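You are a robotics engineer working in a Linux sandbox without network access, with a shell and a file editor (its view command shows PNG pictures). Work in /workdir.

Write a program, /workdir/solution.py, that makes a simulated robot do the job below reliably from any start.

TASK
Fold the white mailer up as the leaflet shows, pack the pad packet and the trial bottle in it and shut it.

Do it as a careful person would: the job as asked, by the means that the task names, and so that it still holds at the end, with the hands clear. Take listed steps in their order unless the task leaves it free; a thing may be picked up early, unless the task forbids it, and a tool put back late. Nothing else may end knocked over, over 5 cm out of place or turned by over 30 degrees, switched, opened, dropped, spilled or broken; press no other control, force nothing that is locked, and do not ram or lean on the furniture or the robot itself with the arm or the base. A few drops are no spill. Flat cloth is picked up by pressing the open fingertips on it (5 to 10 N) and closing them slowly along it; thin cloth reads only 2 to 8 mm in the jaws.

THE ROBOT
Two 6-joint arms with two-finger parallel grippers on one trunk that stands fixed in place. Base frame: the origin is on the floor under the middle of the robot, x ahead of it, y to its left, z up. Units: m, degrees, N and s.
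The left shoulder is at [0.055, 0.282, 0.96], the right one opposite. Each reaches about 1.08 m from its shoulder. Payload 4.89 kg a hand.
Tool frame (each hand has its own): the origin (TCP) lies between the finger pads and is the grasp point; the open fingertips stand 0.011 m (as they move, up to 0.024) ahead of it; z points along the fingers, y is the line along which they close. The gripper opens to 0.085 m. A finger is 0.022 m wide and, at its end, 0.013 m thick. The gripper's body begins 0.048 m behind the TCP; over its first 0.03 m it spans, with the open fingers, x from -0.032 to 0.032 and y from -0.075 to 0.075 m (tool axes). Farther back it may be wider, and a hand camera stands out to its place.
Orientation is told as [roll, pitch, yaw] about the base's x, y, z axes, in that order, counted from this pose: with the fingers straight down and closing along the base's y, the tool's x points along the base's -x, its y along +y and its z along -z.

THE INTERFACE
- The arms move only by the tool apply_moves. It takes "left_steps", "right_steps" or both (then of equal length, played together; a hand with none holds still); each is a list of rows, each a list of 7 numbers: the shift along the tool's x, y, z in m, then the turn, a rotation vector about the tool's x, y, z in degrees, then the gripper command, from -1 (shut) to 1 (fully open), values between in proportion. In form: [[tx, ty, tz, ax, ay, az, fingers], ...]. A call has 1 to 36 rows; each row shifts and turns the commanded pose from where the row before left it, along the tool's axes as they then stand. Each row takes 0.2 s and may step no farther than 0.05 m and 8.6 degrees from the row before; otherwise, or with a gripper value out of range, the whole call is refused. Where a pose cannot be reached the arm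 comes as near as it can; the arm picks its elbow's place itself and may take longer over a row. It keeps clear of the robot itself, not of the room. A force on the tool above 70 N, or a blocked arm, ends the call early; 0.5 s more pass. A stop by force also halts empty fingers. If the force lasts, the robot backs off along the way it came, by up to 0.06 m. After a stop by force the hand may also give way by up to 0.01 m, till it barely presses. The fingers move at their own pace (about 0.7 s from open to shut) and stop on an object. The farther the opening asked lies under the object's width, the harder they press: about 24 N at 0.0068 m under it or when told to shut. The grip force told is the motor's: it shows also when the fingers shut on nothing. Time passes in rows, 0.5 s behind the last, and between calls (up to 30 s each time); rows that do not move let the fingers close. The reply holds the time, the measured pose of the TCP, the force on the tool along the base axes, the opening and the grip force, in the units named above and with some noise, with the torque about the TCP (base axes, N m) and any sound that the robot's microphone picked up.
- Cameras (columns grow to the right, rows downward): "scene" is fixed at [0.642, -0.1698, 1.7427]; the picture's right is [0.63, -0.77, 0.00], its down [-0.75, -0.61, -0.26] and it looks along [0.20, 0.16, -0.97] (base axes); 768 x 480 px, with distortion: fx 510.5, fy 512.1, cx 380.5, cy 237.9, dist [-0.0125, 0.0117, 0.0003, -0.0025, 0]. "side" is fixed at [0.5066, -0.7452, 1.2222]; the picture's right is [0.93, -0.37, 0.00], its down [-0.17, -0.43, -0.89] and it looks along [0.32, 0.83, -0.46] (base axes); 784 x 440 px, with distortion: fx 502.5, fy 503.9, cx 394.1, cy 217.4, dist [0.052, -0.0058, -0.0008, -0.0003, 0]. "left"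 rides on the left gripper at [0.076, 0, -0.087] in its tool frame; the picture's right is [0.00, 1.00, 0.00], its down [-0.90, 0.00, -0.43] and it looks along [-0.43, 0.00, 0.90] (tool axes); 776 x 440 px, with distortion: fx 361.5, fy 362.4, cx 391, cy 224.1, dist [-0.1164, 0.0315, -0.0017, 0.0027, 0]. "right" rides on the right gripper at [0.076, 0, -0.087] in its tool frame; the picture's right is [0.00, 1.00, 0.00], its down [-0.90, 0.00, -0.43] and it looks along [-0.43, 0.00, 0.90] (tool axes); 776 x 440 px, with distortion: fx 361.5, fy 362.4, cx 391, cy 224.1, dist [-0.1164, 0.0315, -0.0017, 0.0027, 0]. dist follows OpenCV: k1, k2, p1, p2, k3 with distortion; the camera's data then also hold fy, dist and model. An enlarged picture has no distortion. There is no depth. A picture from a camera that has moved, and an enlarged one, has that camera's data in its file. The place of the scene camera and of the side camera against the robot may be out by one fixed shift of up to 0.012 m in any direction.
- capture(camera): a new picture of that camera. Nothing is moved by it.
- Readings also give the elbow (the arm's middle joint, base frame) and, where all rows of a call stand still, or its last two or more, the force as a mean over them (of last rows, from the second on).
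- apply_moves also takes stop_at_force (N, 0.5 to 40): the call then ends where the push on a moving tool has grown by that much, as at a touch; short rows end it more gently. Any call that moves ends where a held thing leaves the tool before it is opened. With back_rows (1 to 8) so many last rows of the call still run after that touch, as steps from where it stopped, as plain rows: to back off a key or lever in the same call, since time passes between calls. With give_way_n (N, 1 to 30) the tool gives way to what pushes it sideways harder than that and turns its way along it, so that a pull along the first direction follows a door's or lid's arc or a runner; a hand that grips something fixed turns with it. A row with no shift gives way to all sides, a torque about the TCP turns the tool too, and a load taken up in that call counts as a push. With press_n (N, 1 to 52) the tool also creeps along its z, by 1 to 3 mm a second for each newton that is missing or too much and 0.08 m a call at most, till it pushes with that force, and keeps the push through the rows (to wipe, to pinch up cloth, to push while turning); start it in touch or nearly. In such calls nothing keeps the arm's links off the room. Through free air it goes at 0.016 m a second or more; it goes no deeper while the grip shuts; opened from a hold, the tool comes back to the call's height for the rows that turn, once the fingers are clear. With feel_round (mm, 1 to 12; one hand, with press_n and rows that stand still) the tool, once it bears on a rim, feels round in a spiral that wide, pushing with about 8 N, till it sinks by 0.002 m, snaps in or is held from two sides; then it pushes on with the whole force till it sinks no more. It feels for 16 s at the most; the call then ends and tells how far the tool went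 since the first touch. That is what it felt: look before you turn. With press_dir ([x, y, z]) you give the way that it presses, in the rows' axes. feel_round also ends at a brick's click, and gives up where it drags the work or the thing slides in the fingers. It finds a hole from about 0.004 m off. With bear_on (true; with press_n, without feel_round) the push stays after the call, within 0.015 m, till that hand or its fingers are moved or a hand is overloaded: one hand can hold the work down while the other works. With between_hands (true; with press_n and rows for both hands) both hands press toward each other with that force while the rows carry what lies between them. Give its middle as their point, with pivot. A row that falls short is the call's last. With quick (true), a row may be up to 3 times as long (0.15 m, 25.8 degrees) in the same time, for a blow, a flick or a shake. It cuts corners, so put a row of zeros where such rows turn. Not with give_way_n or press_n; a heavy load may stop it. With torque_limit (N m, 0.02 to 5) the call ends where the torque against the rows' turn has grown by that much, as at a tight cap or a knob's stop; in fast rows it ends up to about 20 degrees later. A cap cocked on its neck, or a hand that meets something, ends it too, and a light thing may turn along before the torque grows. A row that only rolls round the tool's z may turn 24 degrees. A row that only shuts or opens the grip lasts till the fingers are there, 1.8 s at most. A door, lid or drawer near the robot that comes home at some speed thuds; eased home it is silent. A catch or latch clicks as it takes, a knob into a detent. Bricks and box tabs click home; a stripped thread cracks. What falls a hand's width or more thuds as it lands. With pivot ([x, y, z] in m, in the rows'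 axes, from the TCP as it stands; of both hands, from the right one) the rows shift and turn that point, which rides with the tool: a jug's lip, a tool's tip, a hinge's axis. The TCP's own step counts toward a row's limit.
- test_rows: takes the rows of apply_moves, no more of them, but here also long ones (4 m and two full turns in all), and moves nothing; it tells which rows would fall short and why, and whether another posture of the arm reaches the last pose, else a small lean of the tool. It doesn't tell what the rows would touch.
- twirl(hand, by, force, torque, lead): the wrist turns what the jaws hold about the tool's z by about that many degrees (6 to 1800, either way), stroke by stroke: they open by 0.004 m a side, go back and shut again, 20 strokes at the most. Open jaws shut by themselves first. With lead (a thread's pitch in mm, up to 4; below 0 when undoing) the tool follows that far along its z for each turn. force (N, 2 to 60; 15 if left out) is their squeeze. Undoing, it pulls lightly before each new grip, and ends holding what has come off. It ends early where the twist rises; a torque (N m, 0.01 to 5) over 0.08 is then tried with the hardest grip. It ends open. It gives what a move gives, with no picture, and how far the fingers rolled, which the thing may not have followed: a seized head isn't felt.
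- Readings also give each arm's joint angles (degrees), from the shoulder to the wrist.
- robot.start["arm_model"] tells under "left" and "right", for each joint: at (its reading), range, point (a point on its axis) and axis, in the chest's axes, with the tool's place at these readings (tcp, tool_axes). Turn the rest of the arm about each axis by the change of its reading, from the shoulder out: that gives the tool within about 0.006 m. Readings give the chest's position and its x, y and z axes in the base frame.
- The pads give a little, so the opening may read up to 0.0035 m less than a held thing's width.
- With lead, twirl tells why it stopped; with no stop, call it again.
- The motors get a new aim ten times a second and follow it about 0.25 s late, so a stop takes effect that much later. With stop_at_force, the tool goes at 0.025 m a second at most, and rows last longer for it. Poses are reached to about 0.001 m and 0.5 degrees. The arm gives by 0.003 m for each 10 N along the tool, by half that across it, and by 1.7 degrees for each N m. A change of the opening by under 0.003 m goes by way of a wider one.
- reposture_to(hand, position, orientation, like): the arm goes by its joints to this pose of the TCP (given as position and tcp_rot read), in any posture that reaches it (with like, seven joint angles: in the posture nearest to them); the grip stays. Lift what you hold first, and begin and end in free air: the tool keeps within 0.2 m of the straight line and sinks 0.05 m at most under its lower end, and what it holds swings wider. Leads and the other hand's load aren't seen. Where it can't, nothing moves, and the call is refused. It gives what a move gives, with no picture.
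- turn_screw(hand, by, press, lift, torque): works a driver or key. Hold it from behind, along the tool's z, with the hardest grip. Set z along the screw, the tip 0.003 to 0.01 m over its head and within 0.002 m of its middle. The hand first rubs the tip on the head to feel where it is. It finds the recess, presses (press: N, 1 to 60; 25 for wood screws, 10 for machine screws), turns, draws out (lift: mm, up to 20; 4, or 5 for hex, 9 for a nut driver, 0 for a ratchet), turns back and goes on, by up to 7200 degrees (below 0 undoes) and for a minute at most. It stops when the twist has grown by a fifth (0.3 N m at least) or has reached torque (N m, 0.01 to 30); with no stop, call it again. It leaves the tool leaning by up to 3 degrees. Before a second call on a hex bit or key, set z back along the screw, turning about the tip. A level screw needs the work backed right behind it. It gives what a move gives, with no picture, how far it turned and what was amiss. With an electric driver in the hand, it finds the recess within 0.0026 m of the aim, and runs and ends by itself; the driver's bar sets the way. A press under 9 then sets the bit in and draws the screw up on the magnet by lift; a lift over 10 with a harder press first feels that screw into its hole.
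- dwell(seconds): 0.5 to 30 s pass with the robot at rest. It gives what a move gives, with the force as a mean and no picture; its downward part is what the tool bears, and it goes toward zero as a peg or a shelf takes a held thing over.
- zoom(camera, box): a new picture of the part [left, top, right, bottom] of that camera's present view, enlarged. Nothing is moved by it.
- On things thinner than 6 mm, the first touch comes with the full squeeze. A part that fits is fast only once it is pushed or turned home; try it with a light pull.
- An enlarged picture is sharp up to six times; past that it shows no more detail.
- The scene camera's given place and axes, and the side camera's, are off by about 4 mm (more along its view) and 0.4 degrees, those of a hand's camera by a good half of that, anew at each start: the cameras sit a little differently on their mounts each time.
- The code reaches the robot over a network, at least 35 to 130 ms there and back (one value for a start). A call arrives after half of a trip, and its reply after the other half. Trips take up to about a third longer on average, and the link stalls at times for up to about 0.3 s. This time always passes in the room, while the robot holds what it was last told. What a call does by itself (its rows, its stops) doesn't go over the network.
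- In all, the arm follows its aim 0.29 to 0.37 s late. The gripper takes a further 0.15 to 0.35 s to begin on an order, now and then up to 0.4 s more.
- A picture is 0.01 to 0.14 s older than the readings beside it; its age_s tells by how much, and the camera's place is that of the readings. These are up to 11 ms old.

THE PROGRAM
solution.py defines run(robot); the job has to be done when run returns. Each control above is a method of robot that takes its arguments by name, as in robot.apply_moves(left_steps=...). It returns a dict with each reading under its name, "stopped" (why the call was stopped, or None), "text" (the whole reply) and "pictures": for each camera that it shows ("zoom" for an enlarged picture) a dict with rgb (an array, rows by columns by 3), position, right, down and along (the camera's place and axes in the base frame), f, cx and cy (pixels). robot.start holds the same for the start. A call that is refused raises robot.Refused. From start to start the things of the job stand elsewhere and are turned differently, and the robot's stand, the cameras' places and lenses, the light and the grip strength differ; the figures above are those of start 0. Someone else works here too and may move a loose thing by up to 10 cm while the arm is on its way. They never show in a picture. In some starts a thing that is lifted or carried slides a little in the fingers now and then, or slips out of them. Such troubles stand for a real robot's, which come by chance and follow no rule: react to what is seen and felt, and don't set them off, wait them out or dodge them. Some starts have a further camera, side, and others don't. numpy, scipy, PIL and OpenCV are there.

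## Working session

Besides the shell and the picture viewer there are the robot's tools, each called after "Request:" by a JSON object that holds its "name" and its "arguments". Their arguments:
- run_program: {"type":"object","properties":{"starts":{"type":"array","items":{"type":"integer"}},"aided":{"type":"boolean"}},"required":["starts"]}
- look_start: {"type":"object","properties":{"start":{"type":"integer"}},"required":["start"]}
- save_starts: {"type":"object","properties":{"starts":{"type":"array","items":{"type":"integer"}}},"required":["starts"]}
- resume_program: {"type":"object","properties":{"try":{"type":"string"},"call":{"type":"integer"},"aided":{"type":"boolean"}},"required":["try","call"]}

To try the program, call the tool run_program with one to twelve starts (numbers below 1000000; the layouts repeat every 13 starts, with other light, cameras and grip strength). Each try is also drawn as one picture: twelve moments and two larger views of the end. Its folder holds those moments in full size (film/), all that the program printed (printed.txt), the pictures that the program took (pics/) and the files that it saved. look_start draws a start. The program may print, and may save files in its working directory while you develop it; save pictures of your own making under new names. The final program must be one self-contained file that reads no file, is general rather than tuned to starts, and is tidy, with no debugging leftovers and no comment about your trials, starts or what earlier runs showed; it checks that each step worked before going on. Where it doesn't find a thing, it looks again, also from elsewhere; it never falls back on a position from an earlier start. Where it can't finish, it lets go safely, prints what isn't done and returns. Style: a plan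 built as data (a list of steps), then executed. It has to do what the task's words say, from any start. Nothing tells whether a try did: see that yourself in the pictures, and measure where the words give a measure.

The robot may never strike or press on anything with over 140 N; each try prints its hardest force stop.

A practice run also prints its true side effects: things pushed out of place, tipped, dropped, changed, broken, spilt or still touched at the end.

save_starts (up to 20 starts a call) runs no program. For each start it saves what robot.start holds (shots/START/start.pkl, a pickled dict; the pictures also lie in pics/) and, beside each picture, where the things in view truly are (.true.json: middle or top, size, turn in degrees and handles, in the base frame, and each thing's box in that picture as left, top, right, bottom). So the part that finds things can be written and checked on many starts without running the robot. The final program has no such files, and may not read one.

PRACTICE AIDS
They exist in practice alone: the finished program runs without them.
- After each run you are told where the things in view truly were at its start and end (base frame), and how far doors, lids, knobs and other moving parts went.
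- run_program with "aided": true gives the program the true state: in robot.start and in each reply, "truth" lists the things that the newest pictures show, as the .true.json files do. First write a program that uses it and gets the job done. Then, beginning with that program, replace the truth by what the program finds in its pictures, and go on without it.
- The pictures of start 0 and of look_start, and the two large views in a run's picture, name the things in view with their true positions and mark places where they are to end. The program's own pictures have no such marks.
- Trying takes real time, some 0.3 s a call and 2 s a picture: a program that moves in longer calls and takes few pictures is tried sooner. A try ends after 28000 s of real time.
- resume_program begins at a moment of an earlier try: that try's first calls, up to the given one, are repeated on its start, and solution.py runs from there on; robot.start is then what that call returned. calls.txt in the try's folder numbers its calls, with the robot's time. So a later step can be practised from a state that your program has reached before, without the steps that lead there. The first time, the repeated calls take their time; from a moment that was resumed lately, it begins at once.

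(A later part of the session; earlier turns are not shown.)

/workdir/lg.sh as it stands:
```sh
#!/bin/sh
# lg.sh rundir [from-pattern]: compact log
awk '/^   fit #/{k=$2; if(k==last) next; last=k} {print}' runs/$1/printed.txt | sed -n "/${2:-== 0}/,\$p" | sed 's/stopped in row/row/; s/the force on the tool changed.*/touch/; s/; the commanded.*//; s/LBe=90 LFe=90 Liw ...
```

View /workdir/tmp/m.png

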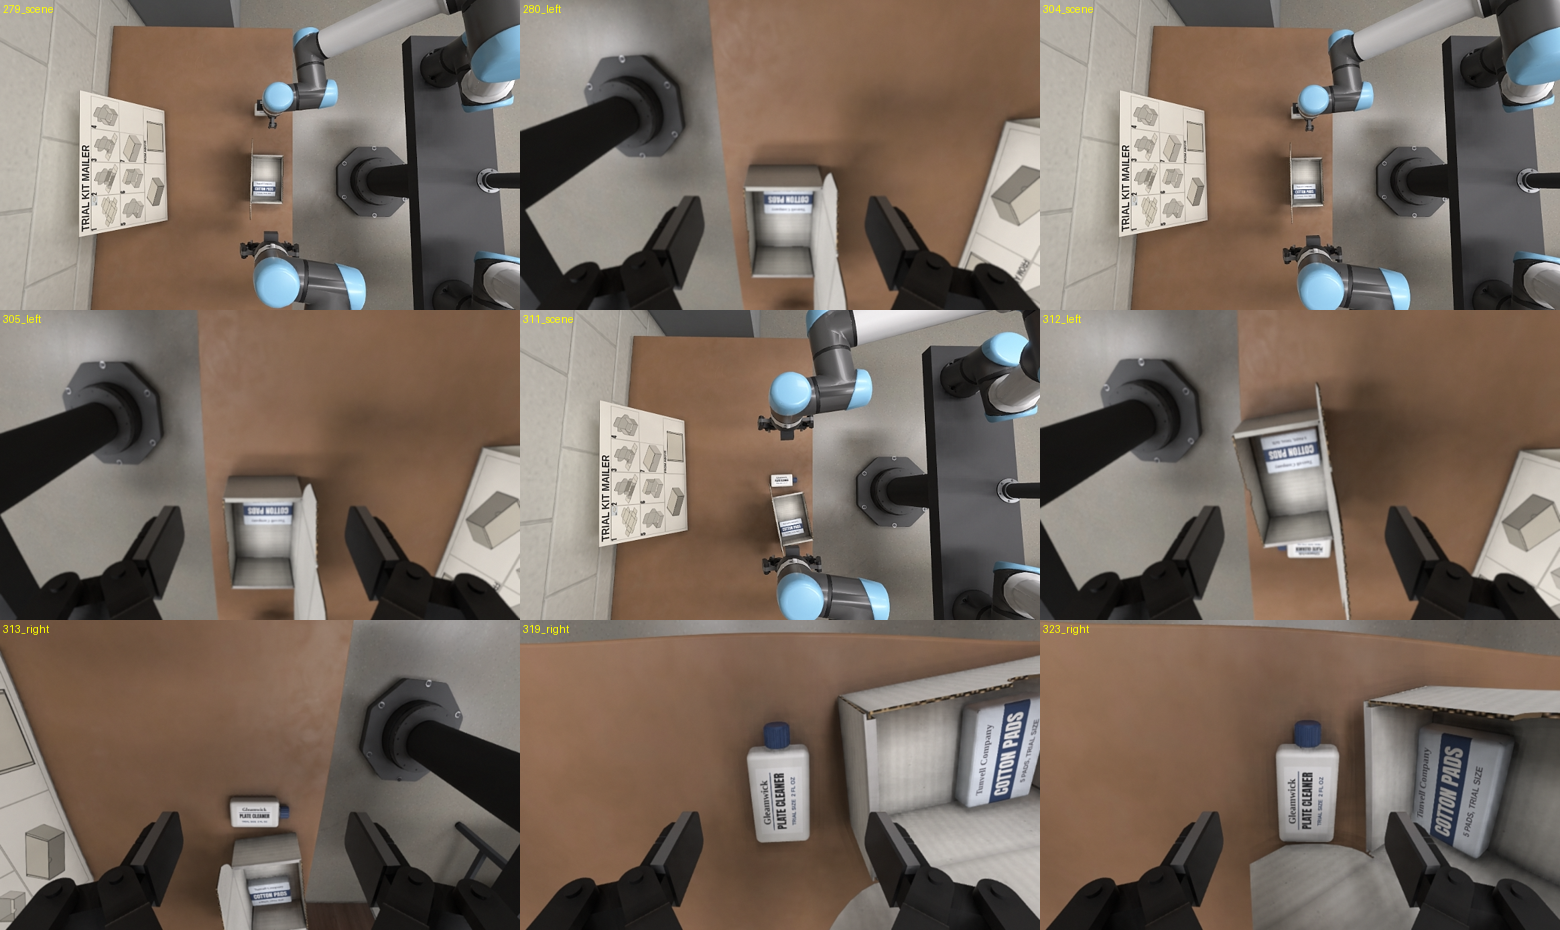

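```bash
cd /workdir; ./lg.sh 059_start5 '== 28' 200 | sed 's/Lok RBe=90 RFe=90//; s/Rok//'; ./lg.sh 059_start1 '== 28' 200 | sed 's/Lok RBe=90 RFe=90//; s/Rok//'; grep -c . runs/059_start1/printed.txt; ls runs/059_start1; ls fits | wc -l
```

```text
== 28 set the right wing square  call 358 t=631.9 real=1051 w 0.0 36.5
  .360 L775 ('l', array([ 1.,  1., -1.]), 85.3) ('r', array([-1., -1., -0.]), 85.1) [-1.   3.1  0.8] -4.3 0 LFe=90 Liw=91 Llidwg=88 Low=90 Lwt=88 lid=38 RBe=90 Riw=90 Rlidwg=103 Row=90 Rwt=89 tuck=55
   fit #363 q=0.66 [736.6  -1.2 740.2 -93.8] {'lid': 38, 'flap': 54} err [ 0.2 -0.4  0.2] tilt 0 | LFe=90 Liw=91 Llidwg=88 Low=90 Lwt=88 lid=38 RBe=90 Riw=90 Rlidwg=103 Row=90 Rwt=89 tuck=55
  .365 L1292 ('l', array([1., 0., 0.]), 0.3) [-0.2  0.4  0.8] -0.2 0 Fw=88 LFe=90 Liw=91 Llidwg=88 Lwt=88 lid=38 RFe=90 Riw=90 Rlidwg=103 Row=90 Rwt=89 tuck=55
  .367 L1293 ('l', array([-0.,  0., -1.]), 0.3) [-0.2  0.4  0.8] -0.2 0 Bw=89 Fw=88 Llidwg=88 Lwt=88 lid=38 RBe=90 RFe=90 Riw=90 Rlidwg=103 Row=90 Rwt=89 tuck=55
  .369 L1294 ('l', array([-2.,  0., -0.]), 0.3) [-0.2  0.4  0.8] 0.8 0 Bw=89 Fw=88 Llidwg=88 Lwt=88 lid=37 RBe=90 RFe=90 Riw=90 Rlidwg=88 Row=90 Rwt=89 tuck=55
  .371 L1295 ('l', array([-0.,  0.,  1.]), 0.3) [-0.2  0.4  0.8] 0.8 0 Fw=88 LFe=90 Liw=91 Llidwg=88 Lwt=88 lid=37 RFe=90 Riw=90 Rlidwg=88 Row=90 Rwt=89 tuck=55
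  .373 L1296 ('l', array([-0.,  1.,  0.]), 0.3) [-0.2  0.4  0.8] 0.8 0 LFe=90 Liw=91 Llidwg=88 Low=90 Lwt=88 lid=37 RBe=90 Riw=90 Rlidwg=88 Row=90 Rwt=89 tuck=55
== 29 tuck the flap in  call 374 t=651.6 real=1080 w 0.3 85.1
  .376 L775 ('l', array([-0.,  0.,  0.]), 85.4) ('r', array([-1., -0., -1.]), 85.1) [-0.2  0.4  0.8] 0.8 0 LFe=90 Liw=91 Llidwg=88 Low=90 Lwt=88 lid=37 RFe=90 Riw=90 Rlidwg=88 Row=90 Rwt=89 tuck=55
   fit #379 q=0.66 [736.3  -1.3 740.2 -93.4] {'lid': 38, 'flap': 55} err [ 0.4 -0.7 -0.4] tilt 0 | LFe=90 Liw=91 Llidwg=88 Low=90 Lwt=88 lid=37 RFe=90 Riw=90 Rlidwg=88 Row=90 Rwt=89 tuck=55
  .381 L1310 ('r', array([0., 0., 1.]), 0.0) [-0.4  0.7  0.8] 0.4 0 Bw=89 Fw=88 Llidwg=88 Lwt=88 lid=37 RBe=90 RFe=90 Riw=90 Rlidwg=88 Row=90 Rwt=89 tuck=55
  .383 L1311 ('r', array([1., 1., 0.]), 0.0) [ 0.7 -1.3  0.8] 0.4 0 Bw=89 Fw=88 LBe=90 Llidwg=88 Lwt=88 lid=45 RBe=90 Riw=90 Rlidwg=88 Row=90 Rwt=89 tuck=55
  .385 L1313 ('l', array([-1.,  1.,  1.]), 0.0) [ 0.8 -2.3  0.8] 0.4 0 Bw=90 Fw=88 LBe=90 Llidwg=88 Lwt=88 lid=45 RBe=90 Riw=90 Rlidwg=88 Row=90 Rwt=89 tuck=55
  .387 L1314 ('l', array([-1., -3.,  0.]), 0.0) [ 5.8 14.   0.8] -7.6 0 Bw=90 Fw=88 LFe=90 Llidwg=88 Lwt=88 lid=54 RBe=90 RFe=90 Riw=90 Rlidwg=88 Rwt=89 tuck=102
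   force 388 [-6.1  2.2  6.4] [12.9  2.2 17.9]
  .389 L1315 ('l', array([-2., -6.,  6.]), 0.0) ('r', array([-3., 13., 18.]), 0.0) [ 6.9 13.1  0.8] -7.6 0 Bw=91 Fw=84 LFe=89 Llidwg=88 Lwt=88 lid=58 RFe=89 Riw=90 Rlidwg=88 Row=90 Rwt=89 tuck=98
  .391 L1319 ('l', array([-0.,  0.,  0.]), 0.0) [ 8.  12.2  0.8] -8.6 0 Bw=91 Fw=83 Liw=91 Llidwg=88 Lwt=88 lid=68 RBe=90 Riw=90 Rlidwg=89 Row=90 Rwt=89 tuck=56
  .393 L1320 ('l', array([-0., -0., -0.]), 84.9) [ 8.  11.2  0.8] -8.6 0 Bw=91 Fw=83 Liw=91 Llidwg=88 Lwt=88 lid=68 RBe=90 Riw=90 Rlidwg=89 Row=90 Rwt=89 tuck=56
   share 0.97 left flap
  .396 L1324 ('r', array([0., 0., 0.]), 0.0) [ 8.  11.2  0.8] -8.6 0 Bw=91 LBe=90 Llidwg=88 Lwt=88 lid=46 RBe=90 RFe=89 Riw=90 Rlidwg=89 Row=90 Rwt=89 tuck=56
  .398 L775 ('l', array([-1., -0., -1.]), 84.9) ('r', array([-0., -0.,  0.]), 85.0) [ 8.  11.2  0.8] -8.6 0 LFe=90 Llidwg=88 Low=90 Lwt=88 lid=46 RBe=90 RFe=89 Riw=90 Rlidwg=89 Row=90 Rwt=89 tuck=56
   fit #401 q=0.62 [ 745.9   -9.1  740.2 -101.3] {'lid': 48, 'flap': 53} err [-0.6 -1.3  0.7] tilt 0 | LFe=90 Llidwg=88 Low=90 Lwt=88 lid=46 RBe=90 RFe=89 Riw=90 Rlidwg=89 Row=90 Rwt=89 tuck=56
  .403 L1310 ('r', array([-0.,  0., -1.]), 0.0) [0.6 1.3 0.8] -0.7 0 Bw=91 Fw=83 Llidwg=88 Lwt=88 lid=46 RBe=90 RFe=89 Riw=90 Rlidwg=89 Row=90 Rwt=89 tuck=56
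  .405 L1311 ('r', array([0., 1., 0.]), 0.0) [-0.3  1.1  0.8] 0.3 0 Bw=91 Fw=83 Liw=91 Llidwg=88 Lwt=88 lid=46 RBe=90 Riw=90 Rlidwg=89 Row=90 Rwt=89 tuck=56
  .407 L1313 ('l', array([ 0., -1., -0.]), 0.0) [-0.1  0.1  0.8] 0.3 0 Bw=91 Fw=84 Liw=91 Llidwg=88 Lwt=88 lid=46 RBe=90 Riw=90 Rlidwg=89 Row=90 Rwt=89 tuck=56
  .409 L1314 ('l', array([-1., -1.,  1.]), 0.0) [ 6.3 18.7  0.8] -8.7 0 Bw=91 Fw=84 LFe=90 Liw=91 Llidwg=88 Lwt=88 lid=56 RFe=89 Riw=90 Rlidwg=89 Rwt=89 tuck=94
  .411 L1315 ('l', array([ 1., -0., -0.]), 0.0) ('r', array([0., 0., 0.]), 0.0) [ 8.5 23.2  0.8] -10.7 0 Bw=91 Fw=84 LFe=89 Llidwg=89 Lwt=88 lid=71 RFe=89 Riw=90 Rlidwg=89 Row=90 Rwt=89 tuck=68
  .413 L1319 ('l', array([ 0., -0.,  0.]), 0.0) [ 8.5 23.2  0.8] -10.7 0 Bw=91 Fw=84 Liw=91 Llidwg=89 Lwt=88 lid=71 RFe=89 Riw=90 Rlidwg=89 Row=90 Rwt=89 tuck=56
  .415 L1320 ('l', array([-0., -0.,  0.]), 85.2) [ 8.5 23.2  0.8] -10.7 0 Bw=91 Fw=84 Liw=91 Llidwg=89 Lwt=88 lid=71 RFe=89 Riw=90 Rlidwg=89 Row=90 Rwt=89 tuck=56
   share 0.61 left flap
  .418 L1324 ('r', array([ 0., -0.,  1.]), 0.0) [ 8.5 23.2  0.8] -10.7 0 Bw=91 Fw=84 Llidwg=88 Lwt=88 lid=49 RBe=90 RFe=89 Riw=90 Rlidwg=89 Row=90 Rwt=89 tuck=56
  .420 L775 ('l', array([0., 0., 1.]), 85.2) ('r', array([1., 1., 0.]), 85.2) [ 8.5 23.2  0.8] -10.7 0 LFe=89 Llidwg=88 Low=90 Lwt=88 lid=49 RBe=90 RFe=89 Riw=90 Rlidwg=89 Row=90 Rwt=89 tuck=56
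   fit #423 q=0.29 [ 746.1  -14.5  740.2 -106.8] {'lid': 40, 'flap': 79} err [ -1.2 -22.2   5.2] tilt 0 | LFe=89 Llidwg=88 Low=90 Lwt=88 lid=49 RBe=90 RFe=89 Riw=90 Rlidwg=89 Row=90 Rwt=89 tuck=56
  .425 L1310 ('r', array([ 0.,  0., -0.]), 0.0) [-0.4  1.4  0.8] -0.7 0 Bw=91 Fw=84 Llidwg=88 Lwt=88 lid=49 RBe=90 RFe=89 Riw=90 Rlidwg=89 Row=90 Rwt=89 tuck=56
  .427 L1311 ('r', array([-0.,  0.,  1.]), 0.0) [-0.1  0.4  0.8] 0.3 0 Bw=91 Fw=84 Llidwg=88 Lwt=88 lid=50 RBe=90 RFe=89 Riw=90 Rlidwg=89 Row=90 Rwt=89 tuck=56
  .429 L1313 ('l', array([-0., -0.,  0.]), 0.0) [-0.1  0.4  0.8] 0.3 0 Bw=91 Fw=84 Llidwg=88 Lwt=88 lid=50 RBe=90 RFe=89 Riw=90 Rlidwg=89 Row=90 Rwt=89 tuck=56
  .431 L1314 ('l', array([-0., -1.,  0.]), 0.0) [11.3 26.4  0.8] -12.7 0 Bw=91 Fw=84 LFe=89 Liw=91 Llidwg=88 Lwt=88 lid=61 RFe=89 Riw=90 Rlidwg=89 Rwt=89 tuck=79
  .433 L1315 ('l', array([-1., -1.,  1.]), 0.0) ('r', array([-0.,  0.,  1.]), 0.0) [11.3 26.4  0.8] -12.7 0 Bw=91 Fw=84 LFe=89 Liw=91 Llidwg=89 Lwt=88 lid=72 RFe=89 Riw=90 Rlidwg=89 Rwt=89 tuck=60
  .435 L1319 ('l', array([-0., -1., -1.]), 0.0) [11.3 26.4  0.8] -12.7 0 Bw=91 Fw=84 Liw=91 Llidwg=89 Lwt=88 lid=72 RFe=89 Riw=90 Rlidwg=89 Row=90 Rwt=89 tuck=56
  .437 L1320 ('l', array([1., 1., 1.]), 85.4) [11.3 26.4  0.8] -12.7 0 Bw=91 Fw=84 Liw=91 Llidwg=89 Lwt=88 lid=72 RFe=89 Riw=90 Rlidwg=89 Row=90 Rwt=89 tuck=56
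   share 0.37 left flap
== 30 press the lid shut  call 439 t=735.5 real=1258 w 85.4 0.0
   fit #445 q=0.13 [ 758.7  -31.7  740.2 -111.8] {} err [ -6.1 -28.6  11.2] tilt 0 | Bw=91 Fw=84 LFe=89 Liw=91 Llidwg=88 Low=90 Lwt=88 lid=55 RBe=90 RFe=89 Riw=90 Rlidwg=89 Row=90 Rwt=89 tuck=29
   share 0.87 left lid
   fit #452 q=0.43 [ 779.   -52.2  740.2 -122.1] {} err [ 0.7 -0.7 -0.1] tilt 0 | Bw=91 Fw=84 LFe=89 Liw=91 Llidwg=88 Low=90 Lwt=88 lid=56 RBe=90 RFe=89 Riw=90 Rlidwg=89 Row=90 Rwt=89 tuck=29
   share 0.85 left lid
   fit #459 q=0.43 [ 777.7  -54.5  740.2 -123.4] {} err [ 0.6  0.  -0.4] tilt 0 | Bw=91 Fw=84 LFe=89 Liw=91 Llidwg=88 Low=90 Lwt=88 lid=57 RBe=90 RFe=89 Riw=90 Rlidwg=89 Row=90 Rwt=89 tuck=29
   share 0.83 left lid
FAILED Trouble('the lid does not stay down') [('press_lid', 'raise Trouble("the lid does not stay down")')]
Bw=91 Fw=84 LFe=89 Liw=91 Llidwg=88 Low=90 Lwt=88 lid=57 RBe=90 RFe=89 Riw=90 Rlidwg=89 Row=90 Rwt=89 tuck=29
== 28 set the right wing square  call 350 t=617.1 real=1048 w 0.2 35.7
  .352 L775 ('l', array([-0.,  0.,  0.]), 84.6) ('r', array([0., 0., 1.]), 85.0) [ 0.2 -0.9  0.9] -2.7 0 LFe=90 Liw=92 Llidwg=87 Low=90 Lwt=88 lid=36 RBe=90 Riw=90 Rlidwg=103 Row=90 Rwt=89 tuck=61
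   fit #355 q=0.65 [685.2   1.  740.1 -94.4] {'lid': 37, 'flap': 59} err [ 1.  -0.7 -0.4] tilt 0 | LFe=90 Liw=92 Llidwg=87 Low=90 Lwt=88 lid=36 RBe=90 Riw=90 Rlidwg=103 Row=90 Rwt=89 tuck=61
  .357 L1292 ('l', array([-0.,  0.,  1.]), 0.0) [-1.   0.7  0.9] 0.4 0 Fw=89 LFe=90 Liw=92 Llidwg=87 Lwt=88 lid=36 RFe=90 Riw=90 Rlidwg=103 Row=90 Rwt=89 tuck=61
  .359 L1293 ('l', array([ 0.,  0., -0.]), 0.0) [-1.   0.7  0.9] 0.4 0 Bw=90 Fw=89 Llidwg=87 Lwt=88 lid=36 RBe=90 RFe=90 Riw=90 Rlidwg=103 Row=90 Rwt=89 tuck=61
  .361 L1294 ('l', array([-0., -0.,  0.]), 0.0) [-1.   0.7  0.9] 0.4 0 Bw=90 Fw=89 Llidwg=87 Lwt=88 lid=34 RBe=90 RFe=90 Riw=90 Rlidwg=90 Row=90 Rwt=89 tuck=61
  .363 L1295 ('l', array([-0.,  1., -0.]), 0.0) [-1.   0.7  0.9] 0.4 0 Fw=89 LFe=90 Liw=92 Llidwg=87 Lwt=88 lid=34 RFe=90 Riw=90 Rlidwg=90 Row=90 Rwt=89 tuck=61
  .365 L1296 ('l', array([ 1., -0.,  1.]), 0.0) [-1.   0.7  0.9] 0.4 0 LFe=90 Liw=92 Llidwg=87 Low=90 Lwt=88 lid=34 RBe=90 Riw=90 Rlidwg=90 Row=90 Rwt=89 tuck=61
== 29 tuck the flap in  call 366 t=636.4 real=1076 w 0.0 85.0
  .368 L775 ('l', array([ 0., -1.,  0.]), 85.2) ('r', array([-0.,  0., -1.]), 85.0) [-1.   0.7  0.9] 0.4 0 LBe=90 LFe=90 Liw=92 Llidwg=87 Low=90 Lwt=88 lid=34 Riw=90 Rlidwg=90 Row=90 Rwt=89 tuck=61
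   fit #371 q=0.64 [685.4   1.  740.1 -94.4] {'lid': 36, 'flap': 59} err [ 1.1 -0.6 -0.4] tilt 0 | LBe=90 LFe=90 Liw=92 Llidwg=87 Low=90 Lwt=88 lid=34 Riw=90 Rlidwg=90 Row=90 Rwt=89 tuck=61
  .373 L1310 ('r', array([-1.,  1., -1.]), 0.0) [-1.1  0.6  0.9] 0.4 0 Bw=90 Fw=89 Llidwg=87 Lwt=88 lid=34 RBe=90 RFe=90 Riw=90 Rlidwg=90 Row=90 Rwt=89 tuck=61
  .375 L1311 ('r', array([1., 1., 1.]), 0.0) [-0.8 -2.4  0.9] 0.4 0 Bw=90 Fw=89 Llidwg=88 Lwt=88 lid=43 RBe=90 RFe=90 Riw=90 Rlidwg=90 Row=90 Rwt=89 tuck=61
  .377 L1313 ('l', array([-0., -0., -0.]), 0.2) [-0.8 -3.4  0.9] 0.4 0 Bw=90 Fw=89 LBe=90 Llidwg=88 Lwt=88 lid=43 RBe=90 Riw=90 Rlidwg=90 Row=90 Rwt=89 tuck=61
  .379 L1314 ('l', array([-0., -1.,  1.]), 0.2) [2.4 7.9 0.9] -5.6 0 Bw=90 Fw=89 LFe=90 Liw=92 Llidwg=88 Lwt=88 lid=50 RBe=90 Riw=90 Rlidwg=90 Rwt=89 tuck=113
  .381 L1315 ('l', array([-0., -2., -1.]), 0.2) ('r', array([0., 3., 2.]), 0.0) [2.5 5.9 0.9] -5.6 0 Bw=90 Fw=89 LFe=90 Llidwg=88 Lwt=88 lid=67 RBe=90 Riw=90 Rlidwg=90 Row=90 Rwt=89 tuck=113
  .383 L1319 ('l', array([-1.,  0., -0.]), 0.2) [2.6 4.9 0.9] -5.6 0 Bw=90 Fw=89 Llidwg=88 Lwt=88 lid=68 RBe=90 RFe=90 Riw=90 Rlidwg=90 Row=90 Rwt=89 tuck=103
  .385 L1320 ('l', array([-0.,  1.,  0.]), 85.4) [2.6 4.9 0.9] -5.6 0 Bw=90 Fw=89 Llidwg=88 Lwt=88 lid=68 RBe=90 RFe=90 Riw=90 Rlidwg=90 Row=90 Rwt=89 tuck=103
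   share 0.01 left flap
== 30 press the lid shut  call 387 t=663.0 real=1135 w 85.4 0.0
   fit #393 q=0.71 [687.6  -2.8 740.1 -99.8] {} err [-0.3  0.5  0.2] tilt 0 | Bw=90 Fw=89 LBe=90 LFe=90 Liw=92 Llidwg=89 Low=90 Lwt=88 lid=68 RBe=90 RFe=90 Riw=90 Rlidwg=90 Row=90 Rwt=89 tuck=103
   share 0.00 left lid
   share 0.00 left flap
   share 0.00 left left wing
   share 0.00 right lid
   share 0.00 right flap
   share 0.00 right right wing
== 31 square the box up  call 394 t=672.0 real=1152 w 85.4 85.0
   fit #404 q=0.76 [ 687.1   -3.7  740.1 -100.3] {} err [ 0.9 -0.8 -0.3] tilt 0 | Bw=90 Fw=89 LBe=90 LFe=90 Liw=92 Llidwg=89 Low=90 Lwt=88 lid=68 RBe=90 RFe=90 Riw=90 Rlidwg=90 Row=90 Rwt=89 tuck=103
   share 0.00 left lid
   share 0.00 left flap
   share 0.00 left left wing
   share 0.00 right lid
   share 0.00 right flap
   share 0.00 right right wing
== 32 take the hands away  call 405 t=689.3 real=1176 w 85.2 85.0
END Bw=90 Fw=89 LBe=90 LFe=90 Liw=92 Llidwg=89 Low=90 Lwt=88 lid=68 RBe=90 RFe=90 Riw=90 Rlidwg=90 Row=90 Rwt=89 tuck=103 {'pad packet': array([-35.5,   6.7,  10.9]), 'trial bottle': array([39.4,  3. 
199
calls.txt
film
film.png
pics
printed.txt
solution.py
408
```

```bash
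cd /workdir; grep -n "held thing" runs/059_*/printed.txt | cut -c1-150; for s in 1 104; do ./lg.sh 059_start$s '== 16' 130 | sed '/== 18/,$d' | grep -v detail | sed 's/|.*//'; done
```

```text
runs/059_start1/printed.txt:106:   stop 241 stopped in row 10 (right hand): the held thing left the tool; the commanded pose is now the measured one
runs/059_start104/printed.txt:84:   stop 196 stopped in row 3 (right hand): the held thing left the tool; the commanded pose is now the measured one
runs/059_start104/printed.txt:105:   stop 229 stopped in row 1 (left hand): the held thing left the tool; the commanded pose is now the measured one
runs/059_start107/printed.txt:69:   stop 186 stopped in row 4 (right hand): the held thing left the tool; the commanded pose is now the measured one
runs/059_start108/printed.txt:45:   stop 145 stopped in row 3 (left hand): the held thing left the tool; the commanded pose is now the measured one
runs/059_start110/printed.txt:34:   stop 122 stopped in row 4 (left hand): the held thing left the tool; the commanded pose is now the measured one
runs/059_start111/printed.txt:41:   stop 128 stopped in row 4 (left hand): the held thing left the tool; the commanded pose is now the measured one
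runs/059_start113/printed.txt:39:   stop 125 stopped in row 4 (left hand): the held thing left the tool; the commanded pose is now the measured one
runs/059_start113/printed.txt:92:   stop 213 stopped in row 6 (left hand): the held thing left the tool; the commanded pose is now the measured one
runs/059_start5/printed.txt:46:   stop 148 stopped in row 2 (left hand): the held thing left the tool; the commanded pose is now the measured one
runs/059_start5/printed.txt:47:   stop 152 stopped in row 3 (left hand): the held thing left the tool; the commanded pose is now the measured one
runs/059_start5/printed.txt:81:   stop 204 stopped in row 4 (right hand): the held thing left the tool; the commanded pose is now the measured one
== 16 pack the pad packet  call 199 t=364.9 real=690 w 29.8 84.8
   fit #203 q=0.58 [687.    1.8 740.1 -91.7] {'B': 91} err [0.2 0.  0.3] tilt 0 
   saw scene trial bottle [ 757.4 -480.8] [1.4 0.2] 0.0
   saw scene pad packet [715.7 378.8] [0.3 1.2] 0.0
   saw left pad packet [715.2 379.8] [0.8 0.2] 0.0
   fit #217 q=0.56 [688.8   2.3 740.1 -92.3] {'B': 91} err [-0.3  1.8 -0.3] tilt 0 
   fit #225 q=0.57 [687.1   1.8 740.1 -91.8] {'B': 91} err [0.2 0.1 0.2] tilt 0 
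== 17 pack the trial bottle  call 226 t=401.2 real=740 w 85.2 84.8
   fit #230 q=0.58 [687.1   1.9 740.1 -91.7] {'B': 91} err [0.1 0.1 0.3] tilt 0 
   saw scene trial bottle [ 757.7 -480.8] [1.7 0.2] 0.0
   saw right trial bottle [ 755.9 -481. ] [-0.1  0. ] 0.0
   stop 241 row 10 (right hand): the held thing left the tool
   fit #245 q=0.60 [687.5   1.6 740.1 -91.6] {'B': 91} err [0.4 0.5 0.4] tilt 0 
   fit #251 q=0.55 [687.    2.  740.1 -91.8] {'B': 91} err [-0.   0.   0.2] tilt 0 
   saw scene trial bottle [ 727.5 -391.6] [0.5 0.5] 0.2
   saw right trial bottle [ 727.4 -391.2] [0.3 0.8] 0.2
   saw right trial bottle [ 796.7 -435.1] [-0.4  0.9] -0.2
   saw right trial bottle [ 796.5 -435.3] [-0.6  0.6] -0.4
   fit #275 q=0.61 [687.5   1.6 740.1 -91.6] {'B': 91} err [0.4 0.5 0.4] tilt 0 
   stop 277 row 15 (right hand): touch
   fit #283 q=0.56 [687.7   2.2 740.1 -91.2] {'B': 91} err [-0.2 -0.3 -0.2] tilt 0 
== 16 pack the pad packet  call 215 t=377.2 real=729 w 30.2 85.1
   fit #219 q=0.54 [685.7   4.9 740.1 -89. ] {'B': 91} err [ 0.1 -1.3 -0. ] tilt 0 
   saw scene pad packet [853.7 379.8] [1.3 1.2] 0.0
   saw scene trial bottle [ 777.5 -380.7] [-1.5  0.6] 1.0
   saw left pad packet [853.2 380. ] [1.8 1. ] 0.0
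   force 228 [ 0.8  2.7 23.5] [-0.2 -0.3 -0.8]
   stop 229 row 1 (left hand): the held thing left the tool
   stop 231 row 5 (left hand): touch
   saw left pad packet [834.2 409.8] [0.8 1.2] 0.0
   saw left pad packet [835.2 410. ] [-0.2  1. ] 0.0
   fit #244 q=0.73 [685.7   4.6 740.1 -89.2] {'B': 91} err [ 0.4 -1.3 -0.2] tilt 0 
   stop 246 row 15 (left hand): touch
   fit #252 q=0.55 [685.5   5.2 740.1 -89.1] {'B': 91} err [-0.2 -1.5 -0.1] tilt 0 
== 17 pack the trial bottle  call 253 t=430.0 real=796 w 84.7 85.1
   fit #257 q=0.55 [685.5   5.  740.1 -89.1] {'B': 91} err [-0.  -1.5 -0.1] tilt 0 
   saw scene trial bottle [ 777.5 -380.9] [-1.5  0.8] 1.0
   saw right trial bottle [ 775.9 -379.1] [ 0.1 -0.9] 1.0
   fit #271 q=0.51 [685.5   4.3 740.1 -88.9] {'B': 91} err [ 0.7 -1.5  0.1] tilt 0 
   stop 273 row 15 (right hand): touch
   fit #279 q=0.55 [685.8   5.1 740.1 -88.9] {'B': 91} err [-0.1 -1.2  0.1] tilt 0 
```

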